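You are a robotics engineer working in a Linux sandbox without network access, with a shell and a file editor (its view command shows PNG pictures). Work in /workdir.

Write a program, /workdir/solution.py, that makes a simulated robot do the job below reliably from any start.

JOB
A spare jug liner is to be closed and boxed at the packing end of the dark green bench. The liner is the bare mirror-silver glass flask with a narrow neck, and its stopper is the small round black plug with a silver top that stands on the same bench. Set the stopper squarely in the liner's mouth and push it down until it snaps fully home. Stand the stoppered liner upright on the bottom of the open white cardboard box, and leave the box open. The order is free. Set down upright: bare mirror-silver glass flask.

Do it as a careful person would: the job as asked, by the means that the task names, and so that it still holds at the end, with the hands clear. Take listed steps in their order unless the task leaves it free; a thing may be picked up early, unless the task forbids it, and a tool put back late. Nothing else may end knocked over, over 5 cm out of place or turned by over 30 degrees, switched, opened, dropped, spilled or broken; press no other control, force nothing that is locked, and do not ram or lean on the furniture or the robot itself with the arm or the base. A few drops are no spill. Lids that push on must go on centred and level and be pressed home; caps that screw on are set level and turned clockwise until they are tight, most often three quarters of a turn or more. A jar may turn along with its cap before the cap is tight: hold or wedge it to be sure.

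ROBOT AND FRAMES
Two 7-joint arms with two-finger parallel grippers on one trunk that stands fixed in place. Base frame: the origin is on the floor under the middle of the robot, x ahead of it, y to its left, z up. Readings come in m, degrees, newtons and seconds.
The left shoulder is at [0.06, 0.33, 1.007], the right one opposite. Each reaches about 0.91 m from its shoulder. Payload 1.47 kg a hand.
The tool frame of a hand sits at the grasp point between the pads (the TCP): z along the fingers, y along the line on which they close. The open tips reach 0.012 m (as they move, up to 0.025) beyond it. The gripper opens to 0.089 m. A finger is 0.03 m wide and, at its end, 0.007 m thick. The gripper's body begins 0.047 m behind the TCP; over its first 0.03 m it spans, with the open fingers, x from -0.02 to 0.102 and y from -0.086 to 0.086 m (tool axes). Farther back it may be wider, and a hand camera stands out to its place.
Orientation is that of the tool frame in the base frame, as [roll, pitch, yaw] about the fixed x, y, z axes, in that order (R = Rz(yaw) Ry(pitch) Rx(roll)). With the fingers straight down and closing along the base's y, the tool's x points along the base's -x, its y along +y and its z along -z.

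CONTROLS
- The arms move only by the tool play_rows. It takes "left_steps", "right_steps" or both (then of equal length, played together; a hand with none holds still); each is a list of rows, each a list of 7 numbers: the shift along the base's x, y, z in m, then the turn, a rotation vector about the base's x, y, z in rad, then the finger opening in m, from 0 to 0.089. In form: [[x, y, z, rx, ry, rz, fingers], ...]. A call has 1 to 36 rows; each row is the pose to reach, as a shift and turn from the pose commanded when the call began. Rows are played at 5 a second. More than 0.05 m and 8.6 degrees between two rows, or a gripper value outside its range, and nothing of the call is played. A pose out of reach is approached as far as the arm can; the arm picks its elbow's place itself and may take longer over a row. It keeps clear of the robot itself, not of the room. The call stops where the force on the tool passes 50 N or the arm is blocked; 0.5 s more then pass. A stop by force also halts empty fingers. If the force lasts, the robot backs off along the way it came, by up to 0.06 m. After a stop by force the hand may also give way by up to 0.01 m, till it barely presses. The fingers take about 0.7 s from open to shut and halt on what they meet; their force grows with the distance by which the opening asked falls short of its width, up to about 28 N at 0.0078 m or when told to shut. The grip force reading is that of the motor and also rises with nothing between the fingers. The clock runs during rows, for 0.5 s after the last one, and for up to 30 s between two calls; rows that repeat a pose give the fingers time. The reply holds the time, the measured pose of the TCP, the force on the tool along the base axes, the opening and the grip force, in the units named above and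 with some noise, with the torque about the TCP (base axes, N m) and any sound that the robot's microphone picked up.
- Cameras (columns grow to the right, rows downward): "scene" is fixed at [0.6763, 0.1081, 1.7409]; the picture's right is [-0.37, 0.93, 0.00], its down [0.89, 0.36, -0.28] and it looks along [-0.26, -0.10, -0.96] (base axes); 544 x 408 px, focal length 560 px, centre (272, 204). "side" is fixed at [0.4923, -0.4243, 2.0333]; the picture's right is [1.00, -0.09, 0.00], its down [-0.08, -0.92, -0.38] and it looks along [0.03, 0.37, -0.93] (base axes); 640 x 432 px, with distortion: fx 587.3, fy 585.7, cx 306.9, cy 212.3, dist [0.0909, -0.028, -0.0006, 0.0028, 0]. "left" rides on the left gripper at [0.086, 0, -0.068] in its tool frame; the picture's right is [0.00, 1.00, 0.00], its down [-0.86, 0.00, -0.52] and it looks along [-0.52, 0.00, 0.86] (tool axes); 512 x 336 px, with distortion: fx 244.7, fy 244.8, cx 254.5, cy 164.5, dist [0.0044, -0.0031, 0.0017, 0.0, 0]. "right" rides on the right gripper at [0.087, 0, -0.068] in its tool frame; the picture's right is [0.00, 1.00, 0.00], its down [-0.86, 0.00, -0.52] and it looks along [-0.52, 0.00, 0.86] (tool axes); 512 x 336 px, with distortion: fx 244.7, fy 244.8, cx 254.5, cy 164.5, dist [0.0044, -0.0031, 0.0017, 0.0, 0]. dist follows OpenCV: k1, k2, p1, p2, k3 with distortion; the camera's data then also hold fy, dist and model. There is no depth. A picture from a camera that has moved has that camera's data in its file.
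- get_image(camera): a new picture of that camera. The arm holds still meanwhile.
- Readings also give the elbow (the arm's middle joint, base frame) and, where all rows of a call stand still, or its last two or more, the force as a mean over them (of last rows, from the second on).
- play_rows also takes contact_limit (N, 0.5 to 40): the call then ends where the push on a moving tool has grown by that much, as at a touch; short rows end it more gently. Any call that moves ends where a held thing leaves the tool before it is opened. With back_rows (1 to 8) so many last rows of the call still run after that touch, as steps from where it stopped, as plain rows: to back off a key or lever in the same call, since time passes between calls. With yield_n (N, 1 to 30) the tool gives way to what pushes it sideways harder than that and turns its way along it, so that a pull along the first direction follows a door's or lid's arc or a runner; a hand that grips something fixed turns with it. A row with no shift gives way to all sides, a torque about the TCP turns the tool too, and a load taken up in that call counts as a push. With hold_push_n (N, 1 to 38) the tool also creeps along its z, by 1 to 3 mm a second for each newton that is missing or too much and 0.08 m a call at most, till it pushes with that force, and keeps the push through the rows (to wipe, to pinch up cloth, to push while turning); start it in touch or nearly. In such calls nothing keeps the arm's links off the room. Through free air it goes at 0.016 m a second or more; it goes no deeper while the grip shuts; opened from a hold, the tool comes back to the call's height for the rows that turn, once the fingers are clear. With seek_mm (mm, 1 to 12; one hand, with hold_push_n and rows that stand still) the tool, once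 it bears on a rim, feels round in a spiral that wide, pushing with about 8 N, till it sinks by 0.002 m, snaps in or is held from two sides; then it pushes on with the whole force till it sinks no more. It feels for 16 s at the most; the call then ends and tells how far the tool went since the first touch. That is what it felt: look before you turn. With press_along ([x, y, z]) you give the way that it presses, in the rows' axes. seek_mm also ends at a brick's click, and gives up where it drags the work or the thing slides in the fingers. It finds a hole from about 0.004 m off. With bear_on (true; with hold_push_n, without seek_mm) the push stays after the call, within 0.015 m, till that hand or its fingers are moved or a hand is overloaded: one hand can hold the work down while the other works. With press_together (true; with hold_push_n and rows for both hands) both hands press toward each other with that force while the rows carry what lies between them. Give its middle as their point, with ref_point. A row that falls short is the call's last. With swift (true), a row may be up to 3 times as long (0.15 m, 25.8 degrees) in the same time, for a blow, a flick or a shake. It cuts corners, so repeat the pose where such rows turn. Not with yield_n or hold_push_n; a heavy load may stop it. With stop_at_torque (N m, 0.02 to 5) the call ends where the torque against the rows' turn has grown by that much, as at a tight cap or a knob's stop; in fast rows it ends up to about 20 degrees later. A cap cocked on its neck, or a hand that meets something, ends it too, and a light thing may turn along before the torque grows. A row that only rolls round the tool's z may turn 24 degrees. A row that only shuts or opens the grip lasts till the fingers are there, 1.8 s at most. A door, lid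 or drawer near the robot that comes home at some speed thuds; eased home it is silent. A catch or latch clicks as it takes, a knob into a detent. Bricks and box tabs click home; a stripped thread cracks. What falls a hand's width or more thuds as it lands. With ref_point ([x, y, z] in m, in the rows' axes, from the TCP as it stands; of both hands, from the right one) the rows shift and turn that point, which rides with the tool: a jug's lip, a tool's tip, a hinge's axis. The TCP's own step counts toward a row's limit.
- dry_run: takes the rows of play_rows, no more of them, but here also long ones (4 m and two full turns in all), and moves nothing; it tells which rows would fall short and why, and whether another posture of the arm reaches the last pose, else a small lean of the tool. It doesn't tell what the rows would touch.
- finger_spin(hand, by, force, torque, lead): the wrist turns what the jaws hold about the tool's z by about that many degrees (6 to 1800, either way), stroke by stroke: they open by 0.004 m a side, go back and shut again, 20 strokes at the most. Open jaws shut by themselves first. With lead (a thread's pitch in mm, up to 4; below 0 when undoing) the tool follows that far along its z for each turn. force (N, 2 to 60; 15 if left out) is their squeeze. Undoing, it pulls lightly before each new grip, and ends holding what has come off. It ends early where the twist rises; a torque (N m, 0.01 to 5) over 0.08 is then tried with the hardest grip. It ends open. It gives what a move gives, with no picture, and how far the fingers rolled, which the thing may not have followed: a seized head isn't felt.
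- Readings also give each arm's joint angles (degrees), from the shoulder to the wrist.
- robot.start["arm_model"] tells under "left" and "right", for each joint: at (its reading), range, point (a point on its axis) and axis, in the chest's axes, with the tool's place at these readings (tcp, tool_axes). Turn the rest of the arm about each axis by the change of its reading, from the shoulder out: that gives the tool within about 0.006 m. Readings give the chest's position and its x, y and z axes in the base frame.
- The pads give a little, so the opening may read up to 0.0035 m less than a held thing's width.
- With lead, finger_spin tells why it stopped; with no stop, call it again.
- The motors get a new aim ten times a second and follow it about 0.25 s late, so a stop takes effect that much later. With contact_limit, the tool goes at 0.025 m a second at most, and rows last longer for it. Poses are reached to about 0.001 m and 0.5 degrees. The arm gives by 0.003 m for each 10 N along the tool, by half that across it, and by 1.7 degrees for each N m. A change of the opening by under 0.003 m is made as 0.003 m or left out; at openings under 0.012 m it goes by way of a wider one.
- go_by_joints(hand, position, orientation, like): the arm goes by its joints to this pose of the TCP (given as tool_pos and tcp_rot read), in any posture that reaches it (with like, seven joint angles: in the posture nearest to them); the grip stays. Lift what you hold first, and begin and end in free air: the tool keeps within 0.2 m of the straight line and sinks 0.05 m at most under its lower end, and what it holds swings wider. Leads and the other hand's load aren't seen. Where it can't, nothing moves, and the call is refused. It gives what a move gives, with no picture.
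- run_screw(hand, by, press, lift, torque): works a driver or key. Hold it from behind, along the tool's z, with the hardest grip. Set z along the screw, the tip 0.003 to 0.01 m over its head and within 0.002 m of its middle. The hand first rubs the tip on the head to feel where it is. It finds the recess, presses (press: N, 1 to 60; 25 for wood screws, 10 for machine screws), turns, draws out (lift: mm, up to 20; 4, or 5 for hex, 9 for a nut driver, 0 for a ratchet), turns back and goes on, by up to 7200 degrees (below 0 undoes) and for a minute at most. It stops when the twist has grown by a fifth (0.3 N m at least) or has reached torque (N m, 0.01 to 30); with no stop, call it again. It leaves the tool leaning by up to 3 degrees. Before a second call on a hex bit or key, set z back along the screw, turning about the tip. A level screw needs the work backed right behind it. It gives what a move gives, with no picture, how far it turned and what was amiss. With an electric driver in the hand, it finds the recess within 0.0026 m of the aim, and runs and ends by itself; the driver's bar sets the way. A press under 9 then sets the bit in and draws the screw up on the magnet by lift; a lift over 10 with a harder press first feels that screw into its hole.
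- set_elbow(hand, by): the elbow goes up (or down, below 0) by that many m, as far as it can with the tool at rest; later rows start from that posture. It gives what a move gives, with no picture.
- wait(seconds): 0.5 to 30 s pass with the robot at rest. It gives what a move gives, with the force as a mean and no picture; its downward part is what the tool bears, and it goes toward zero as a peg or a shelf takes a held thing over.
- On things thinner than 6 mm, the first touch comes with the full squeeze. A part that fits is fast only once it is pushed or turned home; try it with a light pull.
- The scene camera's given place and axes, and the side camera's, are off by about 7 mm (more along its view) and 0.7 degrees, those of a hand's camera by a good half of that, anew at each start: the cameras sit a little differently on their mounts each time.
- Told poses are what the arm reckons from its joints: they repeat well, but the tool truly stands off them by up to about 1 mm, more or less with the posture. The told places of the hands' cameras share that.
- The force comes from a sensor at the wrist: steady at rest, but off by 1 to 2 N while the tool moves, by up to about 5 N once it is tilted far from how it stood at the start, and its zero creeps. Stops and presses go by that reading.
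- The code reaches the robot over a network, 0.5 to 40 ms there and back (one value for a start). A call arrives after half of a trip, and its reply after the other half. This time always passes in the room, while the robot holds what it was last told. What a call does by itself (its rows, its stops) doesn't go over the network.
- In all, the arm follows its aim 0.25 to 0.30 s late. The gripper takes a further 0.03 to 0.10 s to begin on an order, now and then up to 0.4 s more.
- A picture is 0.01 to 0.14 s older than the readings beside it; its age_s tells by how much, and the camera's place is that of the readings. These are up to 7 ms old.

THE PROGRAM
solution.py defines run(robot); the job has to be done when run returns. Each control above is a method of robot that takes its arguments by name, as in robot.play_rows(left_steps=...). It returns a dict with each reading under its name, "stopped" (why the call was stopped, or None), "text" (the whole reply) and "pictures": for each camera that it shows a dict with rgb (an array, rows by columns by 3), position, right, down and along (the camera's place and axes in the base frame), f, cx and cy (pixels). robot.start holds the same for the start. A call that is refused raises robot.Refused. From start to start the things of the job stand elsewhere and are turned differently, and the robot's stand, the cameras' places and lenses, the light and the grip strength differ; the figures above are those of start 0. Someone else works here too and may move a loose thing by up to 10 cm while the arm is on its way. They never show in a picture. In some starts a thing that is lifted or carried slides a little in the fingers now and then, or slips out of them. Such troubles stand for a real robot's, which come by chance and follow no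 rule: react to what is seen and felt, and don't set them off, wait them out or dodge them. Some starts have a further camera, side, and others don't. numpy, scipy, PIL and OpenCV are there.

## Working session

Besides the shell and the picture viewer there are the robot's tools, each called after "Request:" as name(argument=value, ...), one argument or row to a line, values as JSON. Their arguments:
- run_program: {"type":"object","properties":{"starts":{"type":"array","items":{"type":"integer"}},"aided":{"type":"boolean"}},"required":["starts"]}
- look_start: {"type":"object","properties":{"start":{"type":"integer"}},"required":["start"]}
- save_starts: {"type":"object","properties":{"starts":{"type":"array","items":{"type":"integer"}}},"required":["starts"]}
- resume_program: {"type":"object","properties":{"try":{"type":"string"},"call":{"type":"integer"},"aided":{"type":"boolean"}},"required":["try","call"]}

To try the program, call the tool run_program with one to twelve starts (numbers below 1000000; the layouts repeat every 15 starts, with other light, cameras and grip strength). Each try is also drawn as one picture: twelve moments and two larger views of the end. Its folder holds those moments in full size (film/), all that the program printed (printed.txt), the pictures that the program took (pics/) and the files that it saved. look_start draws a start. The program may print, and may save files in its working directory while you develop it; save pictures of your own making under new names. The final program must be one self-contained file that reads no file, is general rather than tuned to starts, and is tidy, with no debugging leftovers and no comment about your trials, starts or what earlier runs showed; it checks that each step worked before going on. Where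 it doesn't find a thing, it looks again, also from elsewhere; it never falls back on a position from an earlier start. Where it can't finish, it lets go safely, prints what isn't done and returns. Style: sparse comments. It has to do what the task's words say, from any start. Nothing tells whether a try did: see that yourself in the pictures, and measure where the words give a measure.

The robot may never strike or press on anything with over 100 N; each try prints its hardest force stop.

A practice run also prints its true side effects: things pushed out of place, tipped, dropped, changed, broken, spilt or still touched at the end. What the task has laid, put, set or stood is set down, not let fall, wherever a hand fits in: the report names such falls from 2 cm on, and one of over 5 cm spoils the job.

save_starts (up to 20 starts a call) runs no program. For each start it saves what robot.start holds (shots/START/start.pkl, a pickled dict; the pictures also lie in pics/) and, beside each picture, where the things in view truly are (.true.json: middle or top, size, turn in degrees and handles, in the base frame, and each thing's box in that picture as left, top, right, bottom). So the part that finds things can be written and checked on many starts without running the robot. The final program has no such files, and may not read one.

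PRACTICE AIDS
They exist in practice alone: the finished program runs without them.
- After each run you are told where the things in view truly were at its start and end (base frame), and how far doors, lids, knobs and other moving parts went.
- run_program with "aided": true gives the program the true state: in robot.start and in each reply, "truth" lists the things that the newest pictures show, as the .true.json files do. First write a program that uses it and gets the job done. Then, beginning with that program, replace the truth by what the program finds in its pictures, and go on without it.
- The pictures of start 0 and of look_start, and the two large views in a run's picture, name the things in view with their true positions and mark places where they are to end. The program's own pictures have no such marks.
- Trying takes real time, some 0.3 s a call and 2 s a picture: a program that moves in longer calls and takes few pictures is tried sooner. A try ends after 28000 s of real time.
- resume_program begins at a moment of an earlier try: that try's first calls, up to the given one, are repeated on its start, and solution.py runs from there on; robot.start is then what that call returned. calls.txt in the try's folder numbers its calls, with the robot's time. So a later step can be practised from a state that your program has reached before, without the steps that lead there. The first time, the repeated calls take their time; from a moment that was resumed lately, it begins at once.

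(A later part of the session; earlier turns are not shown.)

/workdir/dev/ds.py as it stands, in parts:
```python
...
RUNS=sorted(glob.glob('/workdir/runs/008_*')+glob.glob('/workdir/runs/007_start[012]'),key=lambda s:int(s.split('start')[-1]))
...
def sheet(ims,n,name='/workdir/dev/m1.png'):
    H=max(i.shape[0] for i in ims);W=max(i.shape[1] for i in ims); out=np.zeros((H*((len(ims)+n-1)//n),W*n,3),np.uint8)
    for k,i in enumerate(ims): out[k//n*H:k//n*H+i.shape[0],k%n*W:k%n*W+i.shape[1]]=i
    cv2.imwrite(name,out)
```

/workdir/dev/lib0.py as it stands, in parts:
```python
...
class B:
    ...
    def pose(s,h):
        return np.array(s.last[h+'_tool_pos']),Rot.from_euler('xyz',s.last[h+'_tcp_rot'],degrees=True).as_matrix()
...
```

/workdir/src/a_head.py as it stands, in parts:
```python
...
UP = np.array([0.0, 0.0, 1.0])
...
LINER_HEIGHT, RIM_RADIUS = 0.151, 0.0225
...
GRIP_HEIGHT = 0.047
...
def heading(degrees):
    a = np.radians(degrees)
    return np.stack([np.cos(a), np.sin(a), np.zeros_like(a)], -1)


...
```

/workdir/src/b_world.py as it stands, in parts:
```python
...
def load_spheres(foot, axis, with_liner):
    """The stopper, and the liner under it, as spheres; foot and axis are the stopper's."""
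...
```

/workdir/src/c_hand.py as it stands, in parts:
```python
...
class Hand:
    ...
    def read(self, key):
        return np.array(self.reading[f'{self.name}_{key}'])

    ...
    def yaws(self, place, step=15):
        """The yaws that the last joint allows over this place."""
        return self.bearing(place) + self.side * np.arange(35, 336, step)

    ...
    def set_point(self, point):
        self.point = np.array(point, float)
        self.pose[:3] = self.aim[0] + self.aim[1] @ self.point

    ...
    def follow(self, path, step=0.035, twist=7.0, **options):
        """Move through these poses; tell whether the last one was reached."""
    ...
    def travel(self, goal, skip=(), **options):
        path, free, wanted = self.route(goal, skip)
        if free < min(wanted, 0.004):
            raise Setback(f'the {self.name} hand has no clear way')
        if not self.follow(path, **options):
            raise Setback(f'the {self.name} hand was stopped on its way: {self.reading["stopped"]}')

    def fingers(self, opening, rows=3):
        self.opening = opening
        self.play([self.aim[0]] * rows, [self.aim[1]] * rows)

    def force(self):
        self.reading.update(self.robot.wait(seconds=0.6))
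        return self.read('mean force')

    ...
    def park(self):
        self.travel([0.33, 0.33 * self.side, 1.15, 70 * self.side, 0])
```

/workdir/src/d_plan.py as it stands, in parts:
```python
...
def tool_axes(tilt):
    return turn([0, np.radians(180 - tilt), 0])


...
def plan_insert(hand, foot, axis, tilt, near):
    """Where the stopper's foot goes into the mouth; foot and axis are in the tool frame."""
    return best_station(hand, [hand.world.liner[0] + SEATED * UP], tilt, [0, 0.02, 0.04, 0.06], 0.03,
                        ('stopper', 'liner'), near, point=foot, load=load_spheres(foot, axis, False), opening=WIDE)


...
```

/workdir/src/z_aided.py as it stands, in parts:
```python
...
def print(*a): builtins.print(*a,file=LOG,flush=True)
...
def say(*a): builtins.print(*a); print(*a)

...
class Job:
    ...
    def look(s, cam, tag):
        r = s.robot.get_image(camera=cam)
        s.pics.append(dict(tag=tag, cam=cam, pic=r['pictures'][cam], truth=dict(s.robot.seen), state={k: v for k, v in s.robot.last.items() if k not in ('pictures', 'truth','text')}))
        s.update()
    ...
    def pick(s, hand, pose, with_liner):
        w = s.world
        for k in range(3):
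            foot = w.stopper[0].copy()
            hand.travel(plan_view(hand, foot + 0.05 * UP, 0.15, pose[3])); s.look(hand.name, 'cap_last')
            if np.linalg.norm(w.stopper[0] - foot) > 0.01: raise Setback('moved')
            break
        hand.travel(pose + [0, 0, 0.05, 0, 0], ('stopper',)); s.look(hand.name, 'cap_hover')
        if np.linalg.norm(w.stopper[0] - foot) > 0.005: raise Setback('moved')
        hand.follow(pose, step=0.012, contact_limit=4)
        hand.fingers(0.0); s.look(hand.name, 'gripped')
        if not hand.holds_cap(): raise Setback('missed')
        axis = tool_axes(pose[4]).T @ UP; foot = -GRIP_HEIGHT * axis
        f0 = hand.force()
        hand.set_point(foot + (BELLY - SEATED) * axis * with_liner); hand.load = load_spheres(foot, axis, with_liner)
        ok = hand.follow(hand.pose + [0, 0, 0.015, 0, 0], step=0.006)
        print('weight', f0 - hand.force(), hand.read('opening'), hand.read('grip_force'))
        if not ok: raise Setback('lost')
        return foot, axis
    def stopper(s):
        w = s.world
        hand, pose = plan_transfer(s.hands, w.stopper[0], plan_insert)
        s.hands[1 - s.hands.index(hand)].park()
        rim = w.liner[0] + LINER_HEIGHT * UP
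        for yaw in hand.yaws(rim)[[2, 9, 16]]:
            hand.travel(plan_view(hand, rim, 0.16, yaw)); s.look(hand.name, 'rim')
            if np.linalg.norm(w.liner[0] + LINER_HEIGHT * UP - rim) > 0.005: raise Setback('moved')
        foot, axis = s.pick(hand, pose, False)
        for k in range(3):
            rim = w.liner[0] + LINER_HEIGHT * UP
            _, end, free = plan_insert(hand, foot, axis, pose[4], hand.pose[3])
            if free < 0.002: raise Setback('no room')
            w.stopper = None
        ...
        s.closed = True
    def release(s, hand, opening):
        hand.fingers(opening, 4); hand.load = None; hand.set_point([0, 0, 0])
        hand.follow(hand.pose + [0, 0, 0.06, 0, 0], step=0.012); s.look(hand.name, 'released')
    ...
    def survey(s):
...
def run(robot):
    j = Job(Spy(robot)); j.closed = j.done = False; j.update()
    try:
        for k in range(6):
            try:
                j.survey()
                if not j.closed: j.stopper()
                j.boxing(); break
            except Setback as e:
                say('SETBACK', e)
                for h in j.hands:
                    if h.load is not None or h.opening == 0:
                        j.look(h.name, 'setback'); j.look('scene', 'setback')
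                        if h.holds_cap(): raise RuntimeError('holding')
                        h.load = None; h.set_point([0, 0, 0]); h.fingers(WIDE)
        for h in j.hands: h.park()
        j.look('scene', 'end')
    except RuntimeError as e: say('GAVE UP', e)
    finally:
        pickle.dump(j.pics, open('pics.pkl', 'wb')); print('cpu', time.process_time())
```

```bash
cd /workdir; cat src/e_see.py dev/ds.py dev/t1.py
```

```text
# ---------------------------------------------------------------- pictures

class View:
    """A picture with its camera. `mount` is that camera's estimated [shift, turn] on its mount."""

    def __init__(self, picture, mount):
        self.picture, self.mount = picture, mount
        self.position = np.array(picture['position'])
        self.axes = np.column_stack([picture['right'], picture['down'], picture['along']])
        rgb = cv2.GaussianBlur(np.asarray(picture['rgb'], np.float32), (0, 0), 0.7)
        self.image = rgb / np.percentile(rgb, 90)
        self.valid = np.zeros(rgb.shape[:2], np.float32)
        self.valid[3:-3, 3:-3] = 1

    def project(self, points, mount=None):
        mount = self.mount if mount is None else mount
        local = ((points - self.position) @ self.axes - mount[:3]) @ turn(mount[3:])
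        x, y = np.moveaxis(np.clip(local[..., :2] / np.maximum(local[..., 2:], 1e-3), -1.4, 1.4), -1, 0)
        lens = self.picture
        k1, k2, p1, p2, k3 = lens.get('dist', np.zeros(5))
        r2 = x * x + y * y
        gain = 1 + r2 * (k1 + r2 * (k2 + r2 * k3))
        return np.stack([lens['cx'] + lens['f'] * (x * gain + 2 * p1 * x * y + p2 * (r2 + 2 * x * x)),
                         lens['cy'] + lens.get('fy', lens['f']) * (y * gain + 2 * p2 * x * y + p1 * (r2 + 2 * y * y))], -1)

    def blind(self, centres, radii):
        """Leave out what these spheres hide."""
        depths = (centres - self.position) @ self.axes[:, 2]
        for centre, radius, depth in zip(centres, radii, depths):
            if depth > radius + 0.005:
                hull = cv2.convexHull(self.project(centre + radius * BALL).astype(np.int32))
                cv2.fillConvexPoly(self.valid, hull, 0)

    def sample(self, pixels, image=None):
        flat = np.atleast_2d(pixels.reshape(-1, *pixels.shape[-2:])).astype(np.float32)
        values = cv2.remap(self.image if image is None else image, flat, None, cv2.INTER_LINEAR,
                           borderMode=cv2.BORDER_REPLICATE)
        return values.reshape(*pixels.shape[:-1], *values.shape[2:])

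    def sees(self, pixels):
        return self.sample(pixels, self.valid) > 0.99

    def edges(self, pixels, normals, polarity, reach):
        """The offset along each normal of the best edge within reach, and its contrast."""
        offsets = np.arange(-np.ceil(reach) - 1.5, np.ceil(reach) + 1.6, 0.5)
        line = pixels[:, None] + offsets[:, None] * normals[:, None]
        tangents = normals[:, None, ::-1] * [1, -1]
        profile = np.mean([self.sample(line + k * tangents) for k in (-1.5, 0, 1.5)], 0)
        change = profile[:, 4:] - profile[:, :-4]
        level = (profile[:, 4:] + profile[:, :-4]).mean(2) / 2
        grey = change.mean(2)
        plain = np.sqrt(grey ** 2 + 4 * ((change - grey[..., None]) ** 2).mean(2))
        strength = np.where(polarity[:, None] * grey < 0, 0, plain)
        contrast = strength / (level + 0.15)
        inner = offsets[3:-3]
        before, here, after = strength[:, :-2], strength[:, 1:-1], strength[:, 2:]
        merit = np.sqrt(contrast[:, 1:-1]) * np.exp(-0.5 * (inner / reach) ** 2) * ((here >= before) & (here > after))
        best = np.arange(len(pixels)), merit.argmax(1)
        bend = np.minimum(before[best] - 2 * here[best] + after[best], -1e-9)
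        offset = inner[best[1]] + np.clip(0.25 * (before[best] - after[best]) / bend, -0.25, 0.25)
        return offset, contrast[:, 1:-1][best] * (merit[best] > 0)


def circles(outline, count=48):
    around = heading(np.arange(count) * 360 / count)
    return np.concatenate([radius * around + height * UP for radius, height in outline])


BALL = circles([(np.cos(a), np.sin(a)) for a in np.radians([-70, -35, 0, 35, 70])], 10)


class Round:
    """Outlines of a round thing. `place` turns the fitted values into its foot and its axes."""

    def __init__(self, parts, rings, place):
        self.parts, self.rings, self.place = parts, rings, place

    def points(self, values, marks):
        foot, axes = self.place(values)
        return foot + marks @ axes.T

    def outline(self, values, view):
        """Pairs of nearby marks on the visible outlines, and the sign of each edge."""
        pixels = [view.project(self.points(values, circles(part))).astype(np.float32) for part, _ in self.parts]
        hulls = [cv2.convexHull(p, returnPoints=False)[:, 0] for p in pixels]
        first, second, signs = [], [], []
        for index, (part, sign) in enumerate(self.parts):
            marks = circles(part)[hulls[index]]
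            ahead = np.roll(marks, -1, 0)
            shown = [all(cv2.pointPolygonTest(pixels[k][hulls[k]], tuple(map(float, p)), True) < -3
                         for k in range(len(hulls)) if k != index and (k < index or len(self.rings) == 0))
                     for p in view.project(self.points(values, (marks + ahead) / 2))]
            first.append(marks[shown])
            second.append(ahead[shown])
            signs.append(np.full(sum(shown), sign))
        foot, axes = self.place(values)
        for ring, sign in self.rings:
            if unit(view.position - foot - ring[1] * axes[:, 2]) @ axes[:, 2] > 0.3:
                marks = circles([ring])[::-1]
                first.append(marks)
                second.append(np.roll(marks, -1, 0))
                signs.append(np.full(len(marks), sign))
        return np.concatenate(first), np.concatenate(second), np.concatenate(signs)


class Box:
    """Edges of the box. A mark is [plate, along it, up it], in parts of the plate's size."""

    def points(self, values, marks):
        foot, along, up, half, height = (np.array(v)[marks[:, 0].astype(int)] for v in zip(*box_plates(values)))
        return foot + along * (half * marks[:, 1])[:, None] + up * (height * marks[:, 2])[:, None]

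    def outline(self, values, view):
        first, second = [], []
        for plate in range(8):
            lines = [((-1, 0), (1, 0), 10), ((1, 0), (1, 1), 8)] if plate < 4 else \
                [((-1, 0), (1, 0), 12), ((-1, 1), (1, 1), 14), ((1, 0), (1, 1), 5), ((-1, 0), (-1, 1), 5)]
            for a, b, count in lines:
                marks = np.linspace((plate, *a), (plate, *b), count + 3)[1:-1]
                first.append(marks[:-1])
                second.append(marks[1:])
        first, second = np.concatenate(first), np.concatenate(second)
        shown = ~hidden_by_box(self.points(values, (first + second) / 2), view.position, values)
        return first[shown], second[shown], np.zeros(shown.sum())


def hidden_by_box(points, eye, box):
    hidden = np.zeros(points.shape[:-1], bool)
    rays = unit(eye - points)
    for foot, along, up, half, height in box_plates(box):
        normal = np.cross(along, up)
        slope = rays @ normal
        run = (foot - points) @ normal / np.where(np.abs(slope) < 1e-6, 1e-6, slope)
        hit = points + run[..., None] * rays - foot
        hidden |= (run > 0.012) & (np.abs(hit @ along) < half + 0.002) & (np.abs(hit @ up - height / 2) < height / 2 + 0.002)
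    return hidden


def match(shape, values, view, reach, mount=None):
    """Marks of the shape with the pixels, normals, offsets and weights of the edges found for them."""
    first, second, signs = shape.outline(values, view)
    a, b = (view.project(shape.points(values, marks), mount) for marks in (first, second))
    keep = view.sees((a + b) / 2) if len(a) else np.zeros(0, bool)
    if keep.sum() < 3:
        return None
    marks, pixels, normals = ((first + second) / 2)[keep], ((a + b) / 2)[keep], unit(b - a)[keep, ::-1] * [1, -1]
    offsets, contrast = view.edges(pixels, normals, signs[keep], reach)
    return marks, pixels + offsets[:, None] * normals, normals, offsets, np.clip((contrast - 0.04) / 0.12, 0, 1)


def adjust(residuals, start, centre, spread, scale):
    """Robust Gauss-Newton with a Gaussian prior; `residuals` gives pixel errors and their weights."""
    values = start.copy()
    for _ in range(3):
        errors, weights = residuals(values)
        slopes = np.column_stack([(residuals(values + 1e-3 * step)[0] - errors) / 1e-3 for step in np.diag(spread)])
        weights = weights / (1 + (errors / scale) ** 2) ** 2
        normal = slopes.T @ (slopes * weights[:, None]) + np.eye(len(values))
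        values -= spread * np.linalg.solve(normal, slopes.T @ (weights * errors) + (values - centre) / spread)
    return values


def fit(shape, values, spread, views, reaches=(8, 5, 3, 2)):
    """Fit the shape to the views; gives its values and the share of its outline that lies on edges."""
    values, spread = np.array(values, float), np.array(spread, float)
    centre, support = values.copy(), 0.0
    for reach in (*reaches, 0):
        found = [(view, m) for view in views if (m := match(shape, values, view, reach or 2))]
        if sum(len(m[0]) for _, m in found) < 15:
            return values, 0.0
        if reach:
            values = adjust(lambda v: edge_errors([(shape, v, view, m) for view, m in found]),
                            values, centre, spread, reach / 2)
        support = np.concatenate([m[4] * (np.abs(m[3]) < 1.3) for _, m in found]).mean()
    return values, support


def edge_errors(matches, mount=None):
    errors = [np.sum((view.project(shape.points(values, m[0]), mount) - m[1]) * m[2], 1)
              for shape, values, view, m in matches]
    return np.concatenate(errors), np.concatenate([m[4] for *_, m in matches])


def calibrate(shape, places, views):
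    """Find the mount of the camera whose views show the shape; `places` are its fits in each view."""
    found = [(view, m) for view, place in zip(views, places) if (m := match(shape, place, view, 2))]
    mount = views[0].mount
    values = np.array([*np.mean(places, 0)[:2], *mount])
    centre, spread = np.array([*values[:2], *np.zeros(6)]), np.array([0.05] * 2 + [0.001] * 3 + [0.002] * 3)
    for scale in (30, 5, 1.5, 1):
        values = adjust(lambda v: edge_errors([(shape, [*v[:2], 0], view, m) for view, m in found], v[2:]),
                        values, centre, spread, scale)
    return values[:2], values[2:]


RIM = [(0.0225, 0.146), (0.0225, 0.149), (0.0215, 0.1505)]
CAP = [(0.035, 0.04), (0.035, 0.047), (0.033, 0.0505), (0.029, 0.0525), (0.0205, 0.054), (0.01, 0.055)]
COLLAR = [(0.028, 0.04), (0.0275, 0.024), (0.026, 0.021)]
PLUG = [(0.0158, 0.021), (0.0158, 0.003), (0.014, 0.0)]
DOME = (0.0205, 0.054)


def standing(level):
    return lambda v: (np.array([v[0], v[1], level + v[2]]), np.eye(3))


def rim_shape():
    return Round([(RIM, -1)], [], standing(BENCH))


def stopper_shape(place):
    return Round([(CAP, 0), (COLLAR, 0), (PLUG, 0)], [(DOME, 0)], place)


import sys,pickle,glob,time; sys.path.insert(0,'/workdir')
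src=''.join(open(f'/workdir/src/{n}.py').read() for n in ['a_head','b_world','c_hand','d_plan','e_see','f_find'] if glob.glob(f'/workdir/src/{n}.py'))
exec(compile(src,'src','exec'))
np.set_printoptions(precision=2,suppress=True,linewidth=200)
RUNS=sorted(glob.glob('/workdir/runs/008_*')+glob.glob('/workdir/runs/007_start[012]'),key=lambda s:int(s.split('start')[-1]))
def tool(e):
    h=e['cam']; s=e['state']; return np.array(s[h+'_tool_pos']),Rotation.from_euler('xyz',s[h+'_tcp_rot'],degrees=True).as_matrix()
def mkview(e,mount,load=None):
    v=View(e['pic'],mount)
    if e['cam'] in('left','right'):
        p,R=tool(e); sp=hand_spheres(e['state'][e['cam']+'_opening']); sp=sp[(np.abs(sp[:,1])>0.03)&(sp[:,3]<0.014)]
        if load is not None: sp=np.vstack([sp,load])
        v.blind(p+sp[:,:3]@R.T,sp[:,3]+0.004)
    return v
def draw(view,shape,values,sc=3,crop=None):
    im=np.clip(view.image[:,:,::-1],0,1)**0.7*255*(0.6+0.4*view.valid[...,None]); im=cv2.resize(im.astype(np.uint8),None,fx=sc,fy=sc,interpolation=cv2.INTER_CUBIC)
    m=match(shape,values,view,2)
    if m:
        px=m[1]-m[3][:,None]*m[2]
        for p,q,w in zip(px,m[1],m[4]):
            cv2.circle(im,tuple(((p+.5)*sc-.5).round().astype(int).tolist()),1,(0,0,255),-1)
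            if w>.3: cv2.circle(im,tuple(((q+.5)*sc-.5).round().astype(int).tolist()),1,(0,255,255),-1)
        if crop:
            c=((px.min(0)+px.max(0))/2*sc); im=cv2.getRectSubPix(im,(crop,crop),(float(c[0]),float(c[1])))
    return im
def sheet(ims,n,name='/workdir/dev/m1.png'):
    H=max(i.shape[0] for i in ims);W=max(i.shape[1] for i in ims); out=np.zeros((H*((len(ims)+n-1)//n),W*n,3),np.uint8)
    for k,i in enumerate(ims): out[k//n*H:k//n*H+i.shape[0],k%n*W:k%n*W+i.shape[1]]=i
    cv2.imwrite(name,out)
from ds import *
ims=[]
for r in RUNS:
    P=pickle.load(open(r+'/pics.pkl','rb')); mount=np.zeros(6)
    es=[e for e in P if e['tag']=='rim']; T=np.array(es[0]['truth']['bare glass liner']['centre'][:2]); sh=rim_shape()
    vs=[mkview(e,mount) for e in es]; fs=[fit(sh,[*T,0],[.01,.01,.005],[v]) for v in vs]
    xy,m=calibrate(sh,[f[0] for f in fs],vs); mount[:]=m
    out=[r[-7:],'raw',*[np.array([*(f[0][:2]-T),f[0][2]])*1000 for f in fs],'sup',np.array([f[1] for f in fs]),'cal',(xy-T)*1000,m[:3]*1000,np.degrees(m[3:])]
    print(*out); out=[]
    for tag in('cap_last','cap_hover','gripped'):
        e=[e for e in P if e['tag']==tag][0]; S=np.array(e['truth']['jug stopper']['centre'][:2]); v=mkview(e,mount); s2=stopper_shape(standing(BENCH))
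        f=fit(s2,[*S,0],[.01,.01,.005],[v]); out+=[tag,np.array([*(f[0][:2]-S),f[0][2]])*1000,round(f[1],2)]
        if r in RUNS[:4]: ims.append(draw(v,s2,f[0],{'cap_last':3.5,'cap_hover':3,'gripped':2}[tag],400))
    e=[e for e in P if e['tag']=='rim_held'][0]; v=mkview(e,mount); f=fit(sh,[*T,0],[.01,.01,.005],[v])
    if r in RUNS[:4]: ims.append(draw(v,sh,f[0],5,400))
    print('      ',*out,'held',np.array([*(f[0][:2]-T),f[0][2]])*1000,round(f[1],2))
sheet(ims,4)
```

```bash
cd /workdir/dev; cat showrun.py mont.py mock.py; ls ../shots ../shots/0 ../shots/0/pics; python -c "
from ds import *
P=pickle.load(open(RUNS[3]+'/pics.pkl','rb'))
for i,e in enumerate(P): print(i,e['tag'],e['cam'],e['pic']['rgb'].shape)
print(P[0]['truth'].keys()); print(P[0]['truth']['bare glass liner'],P[0]['truth']['jug stopper'],P[0]['truth']['jug box'])
print(P[2]['pic'].keys())
sheet([e['pic']['rgb'][:,:,::-1] for e in P[:12]],3)
"
```

```text
import pickle,cv2,numpy as np,sys
P=pickle.load(open(sys.argv[1]+'/pics.pkl','rb')); ims=[]
sel=[int(x) for x in sys.argv[2:]] or range(len(P))
for i in sel:
    e=P[i]; im=e['pic']['rgb'][:,:,::-1]
    im=cv2.resize(im,(384,252),interpolation=cv2.INTER_AREA).copy(); cv2.putText(im,f"{i} {e['tag']} {e['cam']}",(5,16),0,.55,(0,255,255),2); ims.append(im)
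n=5
while len(ims)%n: ims.append(ims[0]*0)
cv2.imwrite('dev/m1.png',np.vstack([np.hstack(ims[i:i+n]) for i in range(0,len(ims),n)]))
import pickle,sys,numpy as np,cv2
cam=sys.argv[1]; ss=[int(x) for x in sys.argv[3:]]
ims=[]
for s in ss:
    d=pickle.load(open(f'shots/{s}/start.pkl','rb'))
    if cam not in d['pictures']: continue
    im=d['pictures'][cam]['rgb'][:,:,::-1].copy()
    cv2.putText(im,str(s),(5,20),0,0.7,(0,255,255),2); ims.append(im)
H=max(i.shape[0] for i in ims);W=max(i.shape[1] for i in ims)
n=3
out=np.zeros((H*((len(ims)+n-1)//n),W*n,3),np.uint8)
for k,i in enumerate(ims): out[k//n*H:k//n*H+i.shape[0],k%n*W:k%n*W+i.shape[1]]=i
cv2.imwrite(sys.argv[2],out)
import sys,pickle,json,glob,time,os; sys.path.insert(0,'/workdir')
import numpy as np
from scipy.spatial.transform import Rotation as Rot
class Mock:
    class Refused(Exception): pass
    def __init__(s,n):
        s.start=pickle.load(open(f'/workdir/shots/{n}/start.pkl','rb')); T={}
        for f in glob.glob(f'/workdir/shots/{n}/pics/*.true.json'):
            for t in json.load(open(f))['things']: T[t['name']]=t
        s.T=T; s.start['truth']=list(T.values()); s.st={k:v for k,v in s.start.items() if k!='pictures'}; s.rows=0; s.closed=0
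    def rep(s,**k):
        import copy
        return {**copy.deepcopy(s.st),'left_mean force':[0,0,0],'right_mean force':[0,0,0],'truth':copy.deepcopy(list(s.T.values())),**k}
    def play_rows(s,left_steps=None,right_steps=None,**k):
        h,rows=('left',left_steps) if left_steps else ('right',right_steps)
        r=np.array([[0]*7]+rows); assert len(rows)<=36; s.rows+=len(rows)
        assert np.linalg.norm(np.diff(r[:,:3],axis=0),axis=1).max()<=.05,'step'
        assert np.degrees(np.linalg.norm(np.diff(r[:,3:6],axis=0),axis=1)).max()<=8.6,('turn',np.degrees(np.linalg.norm(np.diff(r[:,3:6],axis=0),axis=1)).max())
        s.st[h+'_tool_pos']=list(np.array(s.st[h+'_tool_pos'])+r[-1,:3])
        s.st[h+'_tcp_rot']=list((Rot.from_rotvec(r[-1,3:6])*Rot.from_euler('xyz',s.st[h+'_tcp_rot'],degrees=True)).as_euler('xyz',degrees=True))
        if s.st[h+'_opening']==0.07 and r[-1,6]>0 and not s.closed:
            s.closed=1; c=s.T['bare glass liner']['centre']; s.T['jug stopper'].update(centre=[c[0],c[1],.916],foot_top_z=[.888,.943])
        s.st[h+'_opening']=max(0.07,r[-1,6])
        return s.rep(heard='snap' if len(rows)==3 and rows[0]==rows[2] and rows[0][2]<-.002 else None)
    def wait(s,seconds): return s.rep()
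    def get_image(s,camera): return s.rep(pictures={camera:None})
if __name__=='__main__':
    import solution,io,contextlib
    os.chdir('/tmp')
    for n in map(int,sys.argv[1:]):
        m=Mock(n); t=time.time(); b=io.StringIO()
        with contextlib.redirect_stdout(b): solution.run(m)
        print(n,m.rows,round(time.time()-t,1),[l for l in b.getvalue().split('\n') if 'SETBACK' in l or 'GAVE' in l])
../shots:
0
1
10
11
12
13
14
15
16
17
18
19
2
3
4
5
6
7
8
9

../shots/0:
pics
start.pkl

../shots/0/pics:
000_left.json
000_left.png
000_left.true.json
000_right.json
000_right.png
000_right.true.json
000_scene.json
000_scene.png
000_scene.true.json
000_side.json
000_side.png
000_side.true.json
0 survey scene (408, 544, 3)
1 survey side (432, 640, 3)
2 survey left (336, 512, 3)
3 survey right (336, 512, 3)
4 rim left (336, 512, 3)
5 rim left (336, 512, 3)
6 rim left (336, 512, 3)
7 cap_last left (336, 512, 3)
8 cap_hover left (336, 512, 3)
9 gripped left (336, 512, 3)
10 rim_held left (336, 512, 3)
11 insert_hover left (336, 512, 3)
12 pressed left (336, 512, 3)
13 released left (336, 512, 3)
14 box right (336, 512, 3)
15 box right (336, 512, 3)
16 cap_last right (336, 512, 3)
17 cap_hover right (336, 512, 3)
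18 gripped right (336, 512, 3)
19 box_held right (336, 512, 3)
20 box_held scene (408, 544, 3)
21 box_in right (336, 512, 3)
22 released right (336, 512, 3)
23 boxed right (336, 512, 3)
24 end scene (408, 544, 3)
dict_keys(['bare glass liner', 'gift box', 'jug box front flap', 'jug box left flap', 'jug box back flap', 'jug stopper', 'jug box right flap', 'jug box', 'silicone seal ring', 'vacuum jug', "vacuum jug's liner"])
{'name': 'bare glass liner', 'centre': [0.576, 0.051, 0.825], 'size': [0.1, 0.1, 0.151], 'yaw': -152.0, 'tilt': 0, 'foot_top_z': [0.75, 0.901]} {'name': 'jug stopper', 'centre': [0.6, 0.19, 0.777], 'size': [0.07, 0.07, 0.055], 'yaw': -90.0, 'tilt': 0, 'foot_top_z': [0.75, 0.805]} {'name': 'jug box', 'centre': [0.596, -0.22, 0.859], 'size': [0.19, 0.15, 0.219], 'yaw': -74.0, 'tilt': 0, 'foot_top_z': [0.75, 0.969]}
dict_keys(['position', 'right', 'down', 'along', 'f', 'cx', 'cy', 'fy', 'dist', 'model', 'age_s', 'rgb'])
```

View /workdir/dev/m1.png

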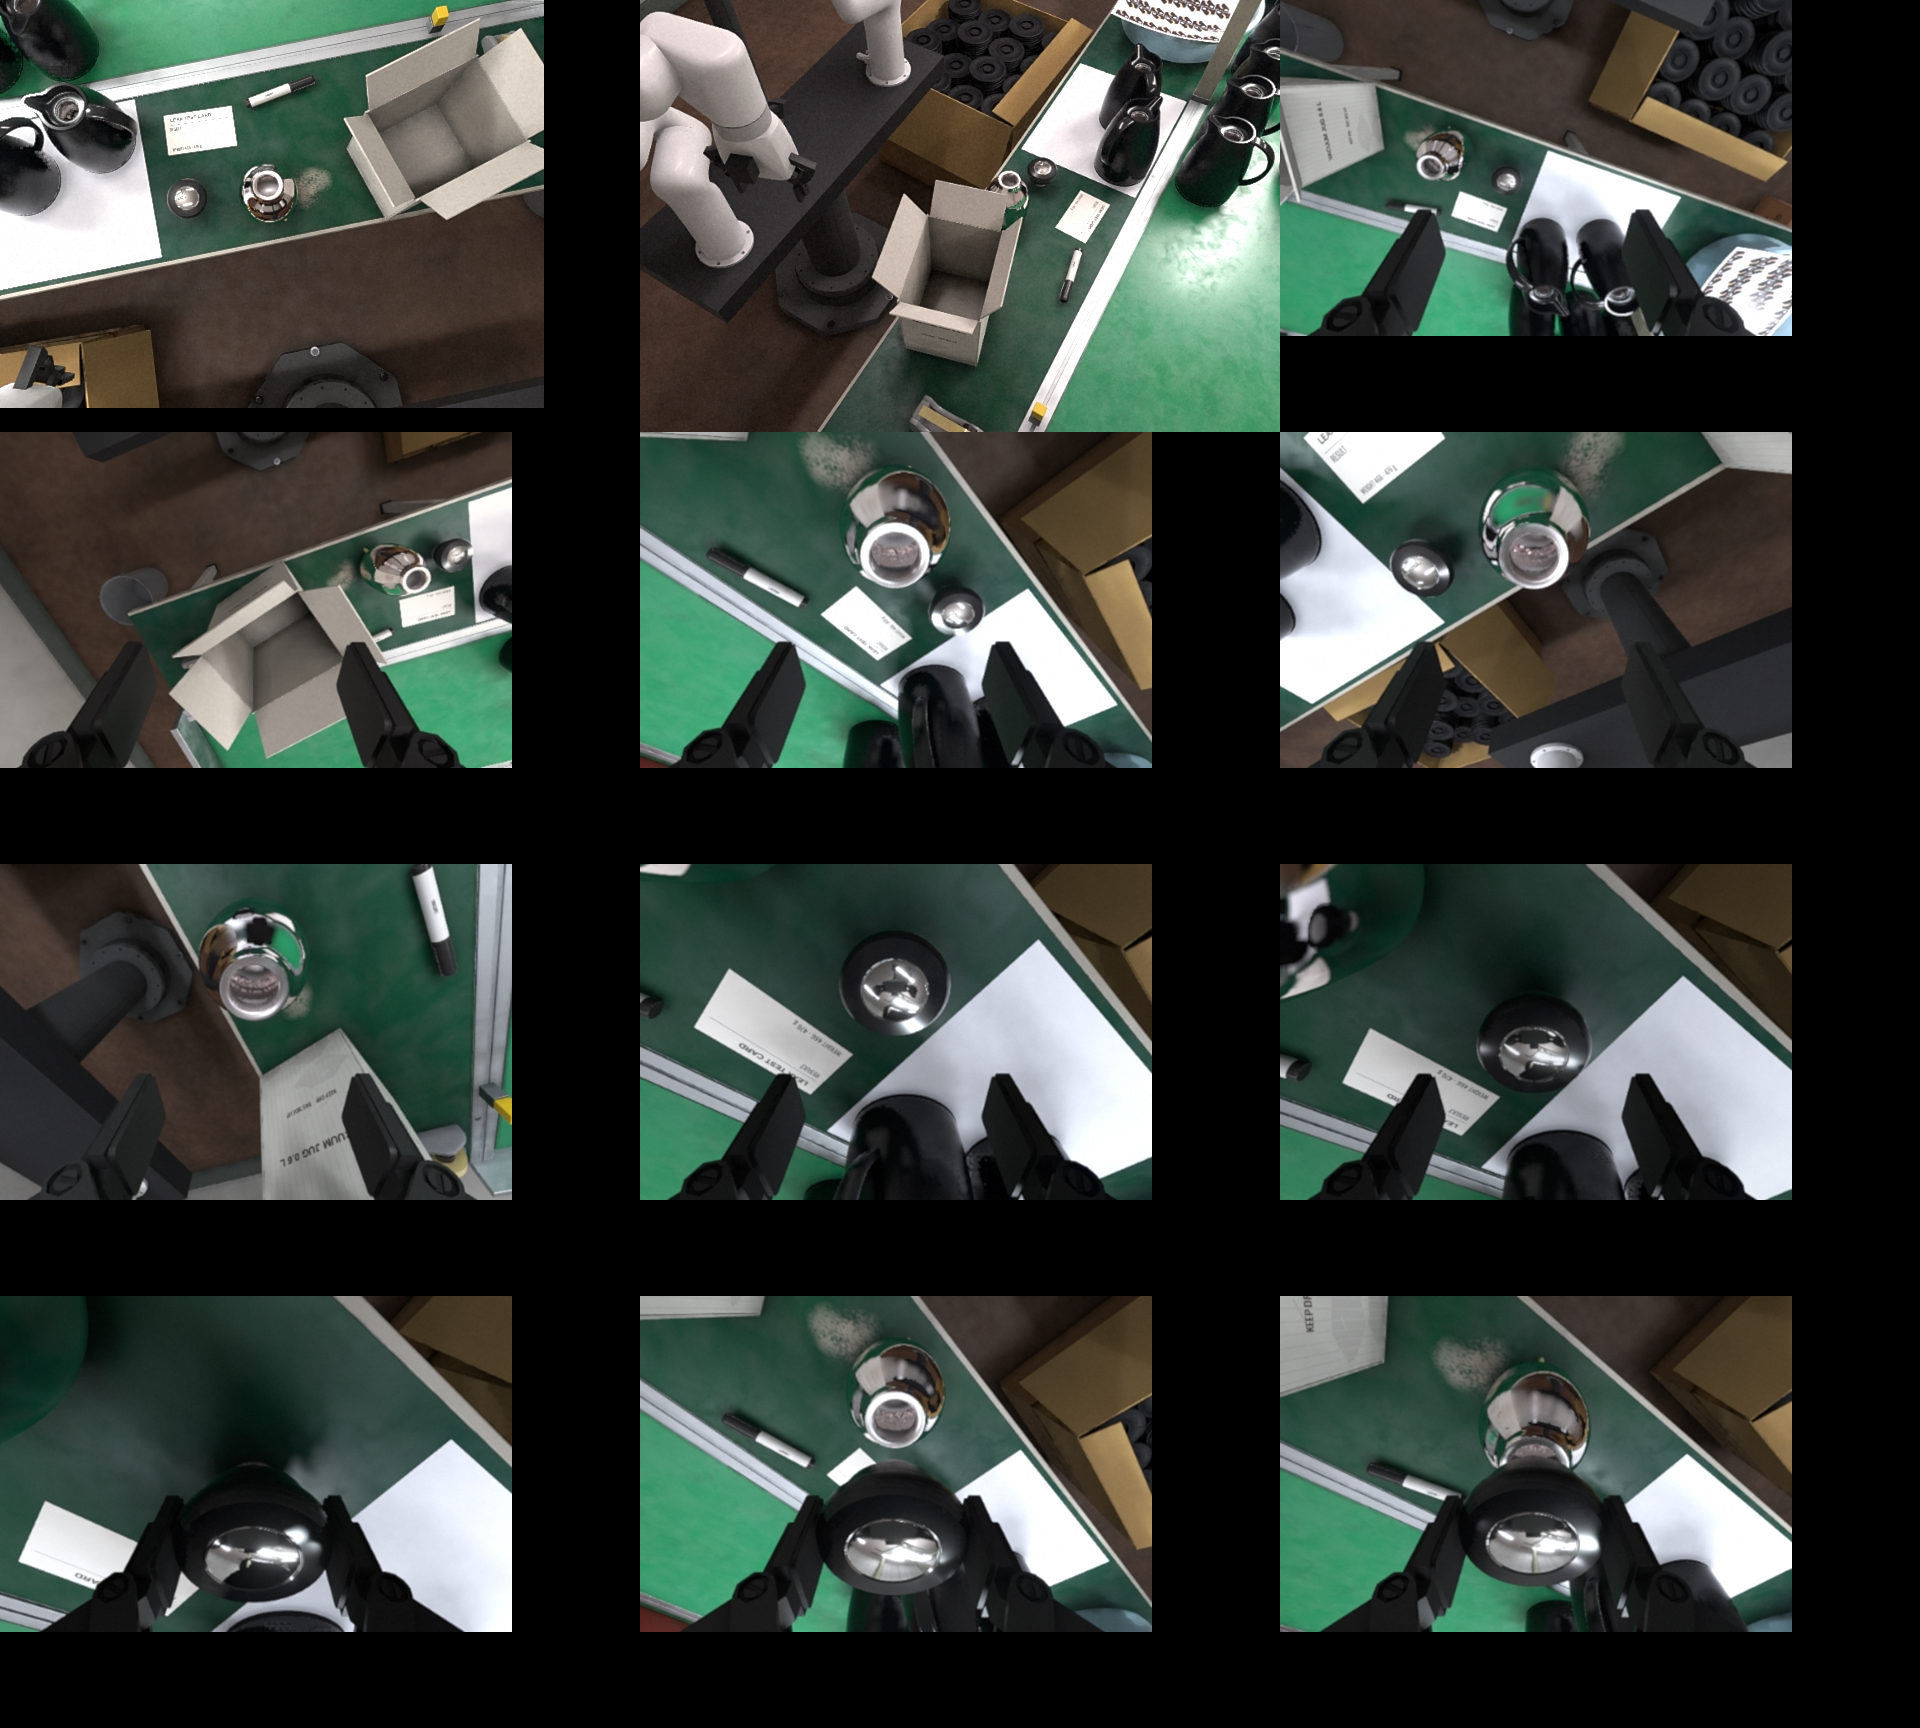

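```bash
cd /workdir; cp src/z_aided.py src/z_tol.py; python - <<'E'
s=open('/workdir/src/z_tol.py').read()
a=s.index("        rim = w.liner[0] + LINER_HEIGHT * UP\n        for yaw in hand.yaws(rim)")
b=s.index("    def release(")
new='''        hand.travel(pose + [0, 0, 0.05, 0, 0], ('stopper',))
        hand.follow(pose, step=0.012, contact_limit=4)
        hand.fingers(0.0)
        axis = tool_axes(pose[4]).T @ UP; foot = -GRIP_HEIGHT * axis
        hand.set_point(foot); hand.load = load_spheres(foot, axis, False)
        hand.follow(hand.pose + [0, 0, 0.015, 0, 0], step=0.006)
        w.stopper = None
        _, end, free = plan_insert(hand, foot, axis, pose[4], hand.pose[3])
        hand.travel(end + [0, 0, 0.03, 0, 0], ('liner',))
        T = s.robot.seen
        def tr(): return 'L', T['bare glass liner']['centre'], T['bare glass liner']['tilt'], 'S', T['jug stopper']['centre'], T['jug stopper']['tilt']
        for k, off in enumerate((0.001, 0.002, 0.003, 0.004, 0.005, 0.007, 0.010)):
            s.look(hand.name, 'x')
            d = heading(np.array(end[3] + 90.0 * k))
            slip = np.subtract(T['jug stopper']['centre'], hand.pose[:3]) * [1, 1, 0]
            e = end.copy(); e[:2] = (w.liner[0] + off * d - slip)[:2]
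            hand.follow(e + [0, 0, 0.022, 0, 0], step=0.005); f0 = hand.force()
            before = T['bare glass liner']['centre']
            hand.follow(e - [0, 0, 0.01, 0, 0], step=0.003, contact_limit=3)
            f = hand.force() - f0; s.look(hand.name, 'x')
            say(off, (d*1).round(1), 'contact', round((hand.pose[2] - end[2]) * 1000, 1), f.round(1), 'Lmove', (np.subtract(T['bare glass liner']['centre'], before) * 1000).round(), 'tilt', T['bare glass liner']['tilt'], 'Sz', T['jug stopper']['foot_top_z'][0], hand.reading['heard'])
            hand.follow(e + [0, 0, 0.03, 0, 0], step=0.004); hand.force()
        raise RuntimeError('done')
'''
s=s[:a]+new+s[b:]
s=s.replace("                j.survey()\n","                [h.park() for h in j.hands]\n").replace("pickle.dump(j.pics, open('pics.pkl', 'wb')); ","")
open('/workdir/src/z_tol.py','w').write(s)
E
cat src/a_head.py src/b_world.py src/c_hand.py src/d_plan.py src/z_tol.py > solution.py
```

```text
(no output)
```

Request:
run_program(
  starts=[0,1,9],
  aided=true,
)

```text
start 0: the program ran to its end; ended at 103 s after 65 calls; force stops 0; side effects: liner tipped; gift box was pushed out of place; stopper is still touched; picture: runs/009_start0/film.png
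truly, at the start (base frame, m): bare glass liner middle [0.611, 0.119, 0.825], turned -22.0 degrees; gift box top [0.606, -0.138, 0.753], turned 128.0 degrees; jug box back flap middle [0.536, -0.193, 1.002], turned to 25.0 degrees (shut -90.0, open 35.0); jug box right flap middle [0.534, -0.046, 0.993], turned to 40.0 degrees (shut -90.0, open 40.0); jug box front flap middle [0.68, -0.08, 0.998], turned to 35.0 degrees (shut -90.0, open 35.0); jug box left flap middle [0.678, -0.23, 0.993], turned to 40.0 degrees (shut -90.0, open 40.0); jug box middle [0.606, -0.138, 0.859], turned 128.0 degrees; jug stopper middle [0.6, 0.24, 0.777], turned -90.0 degrees
truly, at the end (base frame, m): bare glass liner middle [0.61, 0.021, 0.796], turned -3.0 degrees; gift box top [0.602, -0.195, 0.753], turned 131.0 degrees; jug stopper middle [0.615, 0.029, 0.946], turned -87.0 degrees; jug box right flap middle [0.526, -0.107, 0.993], turned to 40.0 degrees (shut -90.0, open 40.0); jug box front flap middle [0.673, -0.134, 0.998], turned to 35.0 degrees (shut -90.0, open 35.0); jug box middle [0.602, -0.195, 0.859], turned 131.0 degrees; marker pen middle [0.77, 0.04, 0.759], turned -80.0 degrees; jug box back flap middle [0.535, -0.254, 1.002], turned to 25.0 degrees (shut -90.0, open 35.0); leak test card middle [0.73, 0.2, 0.75], turned -93.0 degrees; jug box left flap middle [0.678, -0.284, 0.993], turned to 40.0 degrees (shut -90.0, open 40.0); silicone seal ring middle [0.748, 0.381, 0.922], turned -127.0 degrees; vacuum jug middle [0.743, 0.366, 0.852], turned 70.0 degrees; vacuum jug's liner middle [0.748, 0.381, 0.844], turned -127.0 degrees; jug base middle [0.748, 0.381, 0.759], turned 70.0 degrees
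truly, parts that move: jug box back flap turns from -90 (shut) to 35 (open) degrees: 25 at the start, 25 to 25 on the way, 25 at the end; jug box right flap turns from -90 (shut) to 40 (open) degrees: 40 at the start, 40 to 40 on the way, 40 at the end; jug box front flap turns from -90 (shut) to 35 (open) degrees: 35 at the start, 35 to 35 on the way, 35 at the end; jug box left flap turns from -90 (shut) to 40 (open) degrees: 40 at the start, 40 to 40 on the way, 40 at the end
ODD 9 21.8 bare glass liner [0.611, 0.119, 0.825] [0.605, 0.018, 0.8] tilt 89 yaw -22.0 -2.0 L [0.6114, 0.1186, 0.965] R [0.3299, -0.3299, 1.1504] [0.324 0.417 0.329] [0.232 0.376 0.353] None
ODD 9 21.8 jug box [0.606, -0.138, 0.859] [0.602, -0.195, 0.859] tilt 0 yaw 128.0 131.0 L [0.6114, 0.1186, 0.965] R [0.3299, -0.3299, 1.1504] [0.084 0.324 0.293] [0.033 0.3   0.293] None
ODD 11 27.0 bare glass liner [0.606, 0.019, 0.8] [0.61, 0.021, 0.796] tilt 90 yaw -2.0 -3.0 L [0.6054, 0.0191, 0.9569] R [0.3298, -0.3299, 1.1504] [0.232 0.377 0.353] [0.232 0.382 0.357] None
0.001 [-0.5 -0.9  0. ] contact -10.0 [-0.4 -0.2  0.4] Lmove [0. 0. 0.] tilt 90 Sz 0.878 None
0.002 [ 0.9 -0.5  0. ] contact -10.0 [ 0.1 -0.1  0.3] Lmove [0. 0. 0.] tilt 90 Sz 0.878 None
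0.003 [0.5 0.9 0. ] contact -10.0 [0.1 0.2 0.4] Lmove [0. 0. 0.] tilt 90 Sz 0.878 None
0.004 [-0.9  0.5  0. ] contact -10.0 [-0.2  0.1 -0.2] Lmove [0. 0. 0.] tilt 90 Sz 0.878 None
0.005 [-0.5 -0.9  0. ] contact -10.0 [-0.2  0.4  0.2] Lmove [0. 0. 0.] tilt 90 Sz 0.878 None
0.007 [ 0.9 -0.5  0. ] contact -10.0 [ 0.1 -0.2  0.2] Lmove [0. 0. 0.] tilt 90 Sz 0.878 None
0.01 [0.5 0.9 0. ] contact -10.0 [-0.1  0.5 -0.1] Lmove [0. 0. 0.] tilt 90 Sz 0.878 None
GAVE UP done

start 1: the program ran to its end; ended at 103 s after 65 calls; force stops 0; side effects: liner tipped; stopper is still touched; picture: runs/009_start1/film.png
truly, at the start (base frame, m): bare glass liner middle [0.608, 0.018, 0.825], turned -176.0 degrees; gift box top [0.693, -0.263, 0.753], turned -120.0 degrees; jug box front flap middle [0.611, -0.216, 0.998], turned to 35.0 degrees (shut -90.0, open 35.0); jug box right flap middle [0.635, -0.364, 0.993], turned to 40.0 degrees (shut -90.0, open 40.0); jug stopper middle [0.6, 0.14, 0.777], turned -90.0 degrees; silicone seal ring middle [0.748, 0.281, 0.922], turned -127.0 degrees; jug box left flap middle [0.751, -0.162, 0.993], turned to 40.0 degrees (shut -90.0, open 40.0); vacuum jug middle [0.743, 0.266, 0.852], turned 70.0 degrees; silicone seal ring middle [0.699, 0.428, 0.923], turned 50.0 degrees; jug box back flap middle [0.77, -0.307, 1.002], turned to 25.0 degrees (shut -90.0, open 35.0); jug box middle [0.693, -0.263, 0.859], turned -120.0 degrees; vacuum jug's liner middle [0.748, 0.281, 0.844], turned -127.0 degrees; vacuum jug middle [0.708, 0.415, 0.852], turned 125.0 degrees; vacuum jug's liner middle [0.699, 0.428, 0.845], turned 50.0 degrees; packing paper middle [0.664, 0.39, 0.75], its own corners [[0.514, 0.57,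 0.75], [0.514, 0.21, 0.75], [0.814, 0.21, 0.75], [0.814, 0.57, 0.75]], 100% lying open; leak test card middle [0.73, 0.1, 0.75], turned -93.0 degrees
truly, at the end (base frame, m): bare glass liner middle [0.65, -0.075, 0.796], turned -157.0 degrees; gift box top [0.7, -0.281, 0.753], turned -123.0 degrees; jug stopper middle [0.655, -0.067, 0.945], turned -85.0 degrees; jug box left flap middle [0.763, -0.183, 0.993], turned to 40.0 degrees (shut -90.0, open 40.0); jug box front flap middle [0.62, -0.23, 0.998], turned to 35.0 degrees (shut -90.0, open 35.0); marker pen middle [0.77, -0.06, 0.759], turned -80.0 degrees; jug box middle [0.7, -0.281, 0.859], turned -123.0 degrees; leak test card middle [0.73, 0.1, 0.75], turned -93.0 degrees; jug box back flap middle [0.774, -0.329, 1.002], turned to 25.0 degrees (shut -90.0, open 35.0); jug box right flap middle [0.636, -0.379, 0.993], turned to 40.0 degrees (shut -90.0, open 40.0); silicone seal ring middle [0.748, 0.281, 0.922], turned -127.0 degrees; vacuum jug middle [0.743, 0.266, 0.852], turned 70.0 degrees; vacuum jug's liner middle [0.748, 0.281, 0.844], turned -127.0 degrees; jug base middle [0.748, 0.281, 0.759], turned 70.0 degrees
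truly, parts that move: jug box front flap turns from -90 (shut) to 35 (open) degrees: 35 at the start, 35 to 35 on the way, 35 at the end; jug box right flap turns from -90 (shut) to 40 (open) degrees: 40 at the start, 40 to 40 on the way, 40 at the end; jug box left flap turns from -90 (shut) to 40 (open) degrees: 40 at the start, 40 to 40 on the way, 40 at the end; jug box back flap turns from -90 (shut) to 35 (open) degrees: 25 at the start, 25 to 25 on the way, 25 at the end
ODD 9 21.9 bare glass liner [0.608, 0.018, 0.825] [0.651, -0.076, 0.797] tilt 92 yaw -176.0 -156.0 L [0.6078, 0.0182, 0.9654] R [0.3298, -0.3296, 1.1494] [0.229 0.38  0.327] [0.126 0.388 0.354] None
ODD 9 21.9 jug box [0.693, -0.263, 0.859] [0.7, -0.281, 0.859] tilt 0 yaw -120.0 -123.0 L [0.6078, 0.0182, 0.9654] R [0.3298, -0.3296, 1.1494] [-0.064  0.363  0.291] [-0.083  0.363  0.291] None
0.001 [-0.4 -0.9  0. ] contact -10.0 [-0.  -0.   0.1] Lmove [0. 0. 0.] tilt 90 Sz 0.874 None
0.002 [ 0.9 -0.4  0. ] contact -10.0 [-0.  -0.1  0. ] Lmove [0. 0. 0.] tilt 90 Sz 0.873 None
0.003 [0.4 0.9 0. ] contact -10.0 [0.3 0.  0. ] Lmove [0. 0. 0.] tilt 90 Sz 0.873 None
0.004 [-0.9  0.4  0. ] contact -10.0 [-0.   0.1 -0.2] Lmove [0. 0. 0.] tilt 90 Sz 0.874 None
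0.005 [-0.4 -0.9  0. ] contact -10.0 [ 0.  -0.1  0.2] Lmove [0. 0. 0.] tilt 90 Sz 0.873 None
0.007 [ 0.9 -0.4  0. ] contact -10.0 [0. 0. 0.] Lmove [0. 0. 0.] tilt 90 Sz 0.872 None
0.01 [0.4 0.9 0. ] contact -10.0 [ 0.2 -0.1  0.2] Lmove [0. 0. 0.] tilt 90 Sz 0.873 None
GAVE UP done

start 9: the program crashed; ended at 43 s after 20 calls; force stops 0; side effects: liner broken; stopper is still touched; picture: runs/009_start9/film.png
truly, at the start (base frame, m): bare glass liner middle [0.553, 0.019, 0.825], turned -6.0 degrees; gift box top [0.675, -0.176, 0.753], turned -72.0 degrees; jug box front flap middle [0.585, -0.205, 0.998], turned to 35.0 degrees (shut -90.0, open 35.0); jug box left flap middle [0.639, -0.065, 0.993], turned to 40.0 degrees (shut -90.0, open 40.0); jug box right flap middle [0.711, -0.287, 0.993], turned to 40.0 degrees (shut -90.0, open 40.0); jug box back flap middle [0.759, -0.149, 1.002], turned to 25.0 degrees (shut -90.0, open 35.0); jug stopper middle [0.6, 0.24, 0.777], turned -90.0 degrees; jug box middle [0.675, -0.176, 0.859], turned -72.0 degrees
truly, at the end (base frame, m): bare glass liner middle [7.552, -86.617, -60.023], turned 168.0 degrees; gift box top [0.673, -0.179, 0.753], turned -70.0 degrees; jug stopper middle [0.407, -0.12, 0.945], turned 97.0 degrees; jug box front flap middle [0.585, -0.211, 0.998], turned to 35.0 degrees (shut -90.0, open 35.0); jug box left flap middle [0.634, -0.069, 0.993], turned to 40.0 degrees (shut -90.0, open 40.0); jug box middle [0.673, -0.179, 0.859], turned -70.0 degrees; jug box right flap middle [0.712, -0.289, 0.993], turned to 40.0 degrees (shut -90.0, open 40.0); jug box back flap middle [0.757, -0.149, 1.002], turned to 25.0 degrees (shut -90.0, open 35.0);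 marker pen middle [0.77, 0.04, 0.759], turned -80.0 degrees
truly, parts that move: jug box front flap turns from -90 (shut) to 35 (open) degrees: 35 at the start, 35 to 35 on the way, 35 at the end; jug box left flap turns from -90 (shut) to 40 (open) degrees: 40 at the start, 40 to 40 on the way, 40 at the end; jug box right flap turns from -90 (shut) to 40 (open) degrees: 40 at the start, 40 to 40 on the way, 40 at the end; jug box back flap turns from -90 (shut) to 35 (open) degrees: 25 at the start, 25 to 25 on the way, 25 at the end
ODD 9 23.4 bare glass liner [0.553, 0.019, 0.825] [0.425, -0.118, 0.728] tilt 126 yaw -6.0 -79.0 L [0.5531, 0.0194, 0.965] R [0.3298, -0.33, 1.1501] [0.253 0.329 0.324] [0.168 0.162 0.422] None
ODD 10 23.4 bare glass liner [0.425, -0.118, 0.728] [0.408, -0.12, 0.676] tilt 123 yaw -79.0 -95.0 L [0.5531, 0.0194, 0.965] R [0.3298, -0.33, 1.1501] [0.168 0.162 0.422] [0.172 0.146 0.474] None
ODD 11 28.5 bare glass liner [0.408, -0.12, 0.676] [7.552, -86.617, -60.023] tilt 108 yaw -95.0 168.0 L [0.4778, -0.0523, 0.9613] R [0.3297, -0.3301, 1.1501] [-0.168 -0.112  0.289] [-82.982  25.536  61.029] crash
0.001 [-0.2 -1.   0. ] contact -10.0 [-0.3 -0.1  0.2] Lmove [0. 0. 0.] tilt 108 Sz 0.877 None
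Traceback (most recent call last):
  File "solution.py", line 550, in run
    if not j.closed: j.stopper()
                     ~~~~~~~~~^^
  File "solution.py", line 503, in stopper
    hand.follow(e + [0, 0, 0.022, 0, 0], step=0.005); f0 = hand.force()
    ~~~~~~~~~~~^^^^^^^^^^^^^^^^^^^^^^^^^^^^^^^^^^^^^
  File "solution.py", line 266, in follow
    done = self.play(tcp[part + 1], axes[part + 1], **options)
  File "solution.py", line 243, in play
    self.reading.update({'heard': None, **self.robot.play_rows(**{f'{self.name}_steps': rows.tolist()}, **options)})
                                          ~~~~~~~~~~~~~~~~~~~~^^^^^^^^^^^^^^^^^^^^^^^^^^^^^^^^^^^^^^^^^^^^^^^^^^^^
  File "solution.py", line 447, in f
    r = getattr(s.r, name)(**k); s.n += 1; s.note(r, name); return r
Refused: row 1 steps farther than a row can; nothing moved
```

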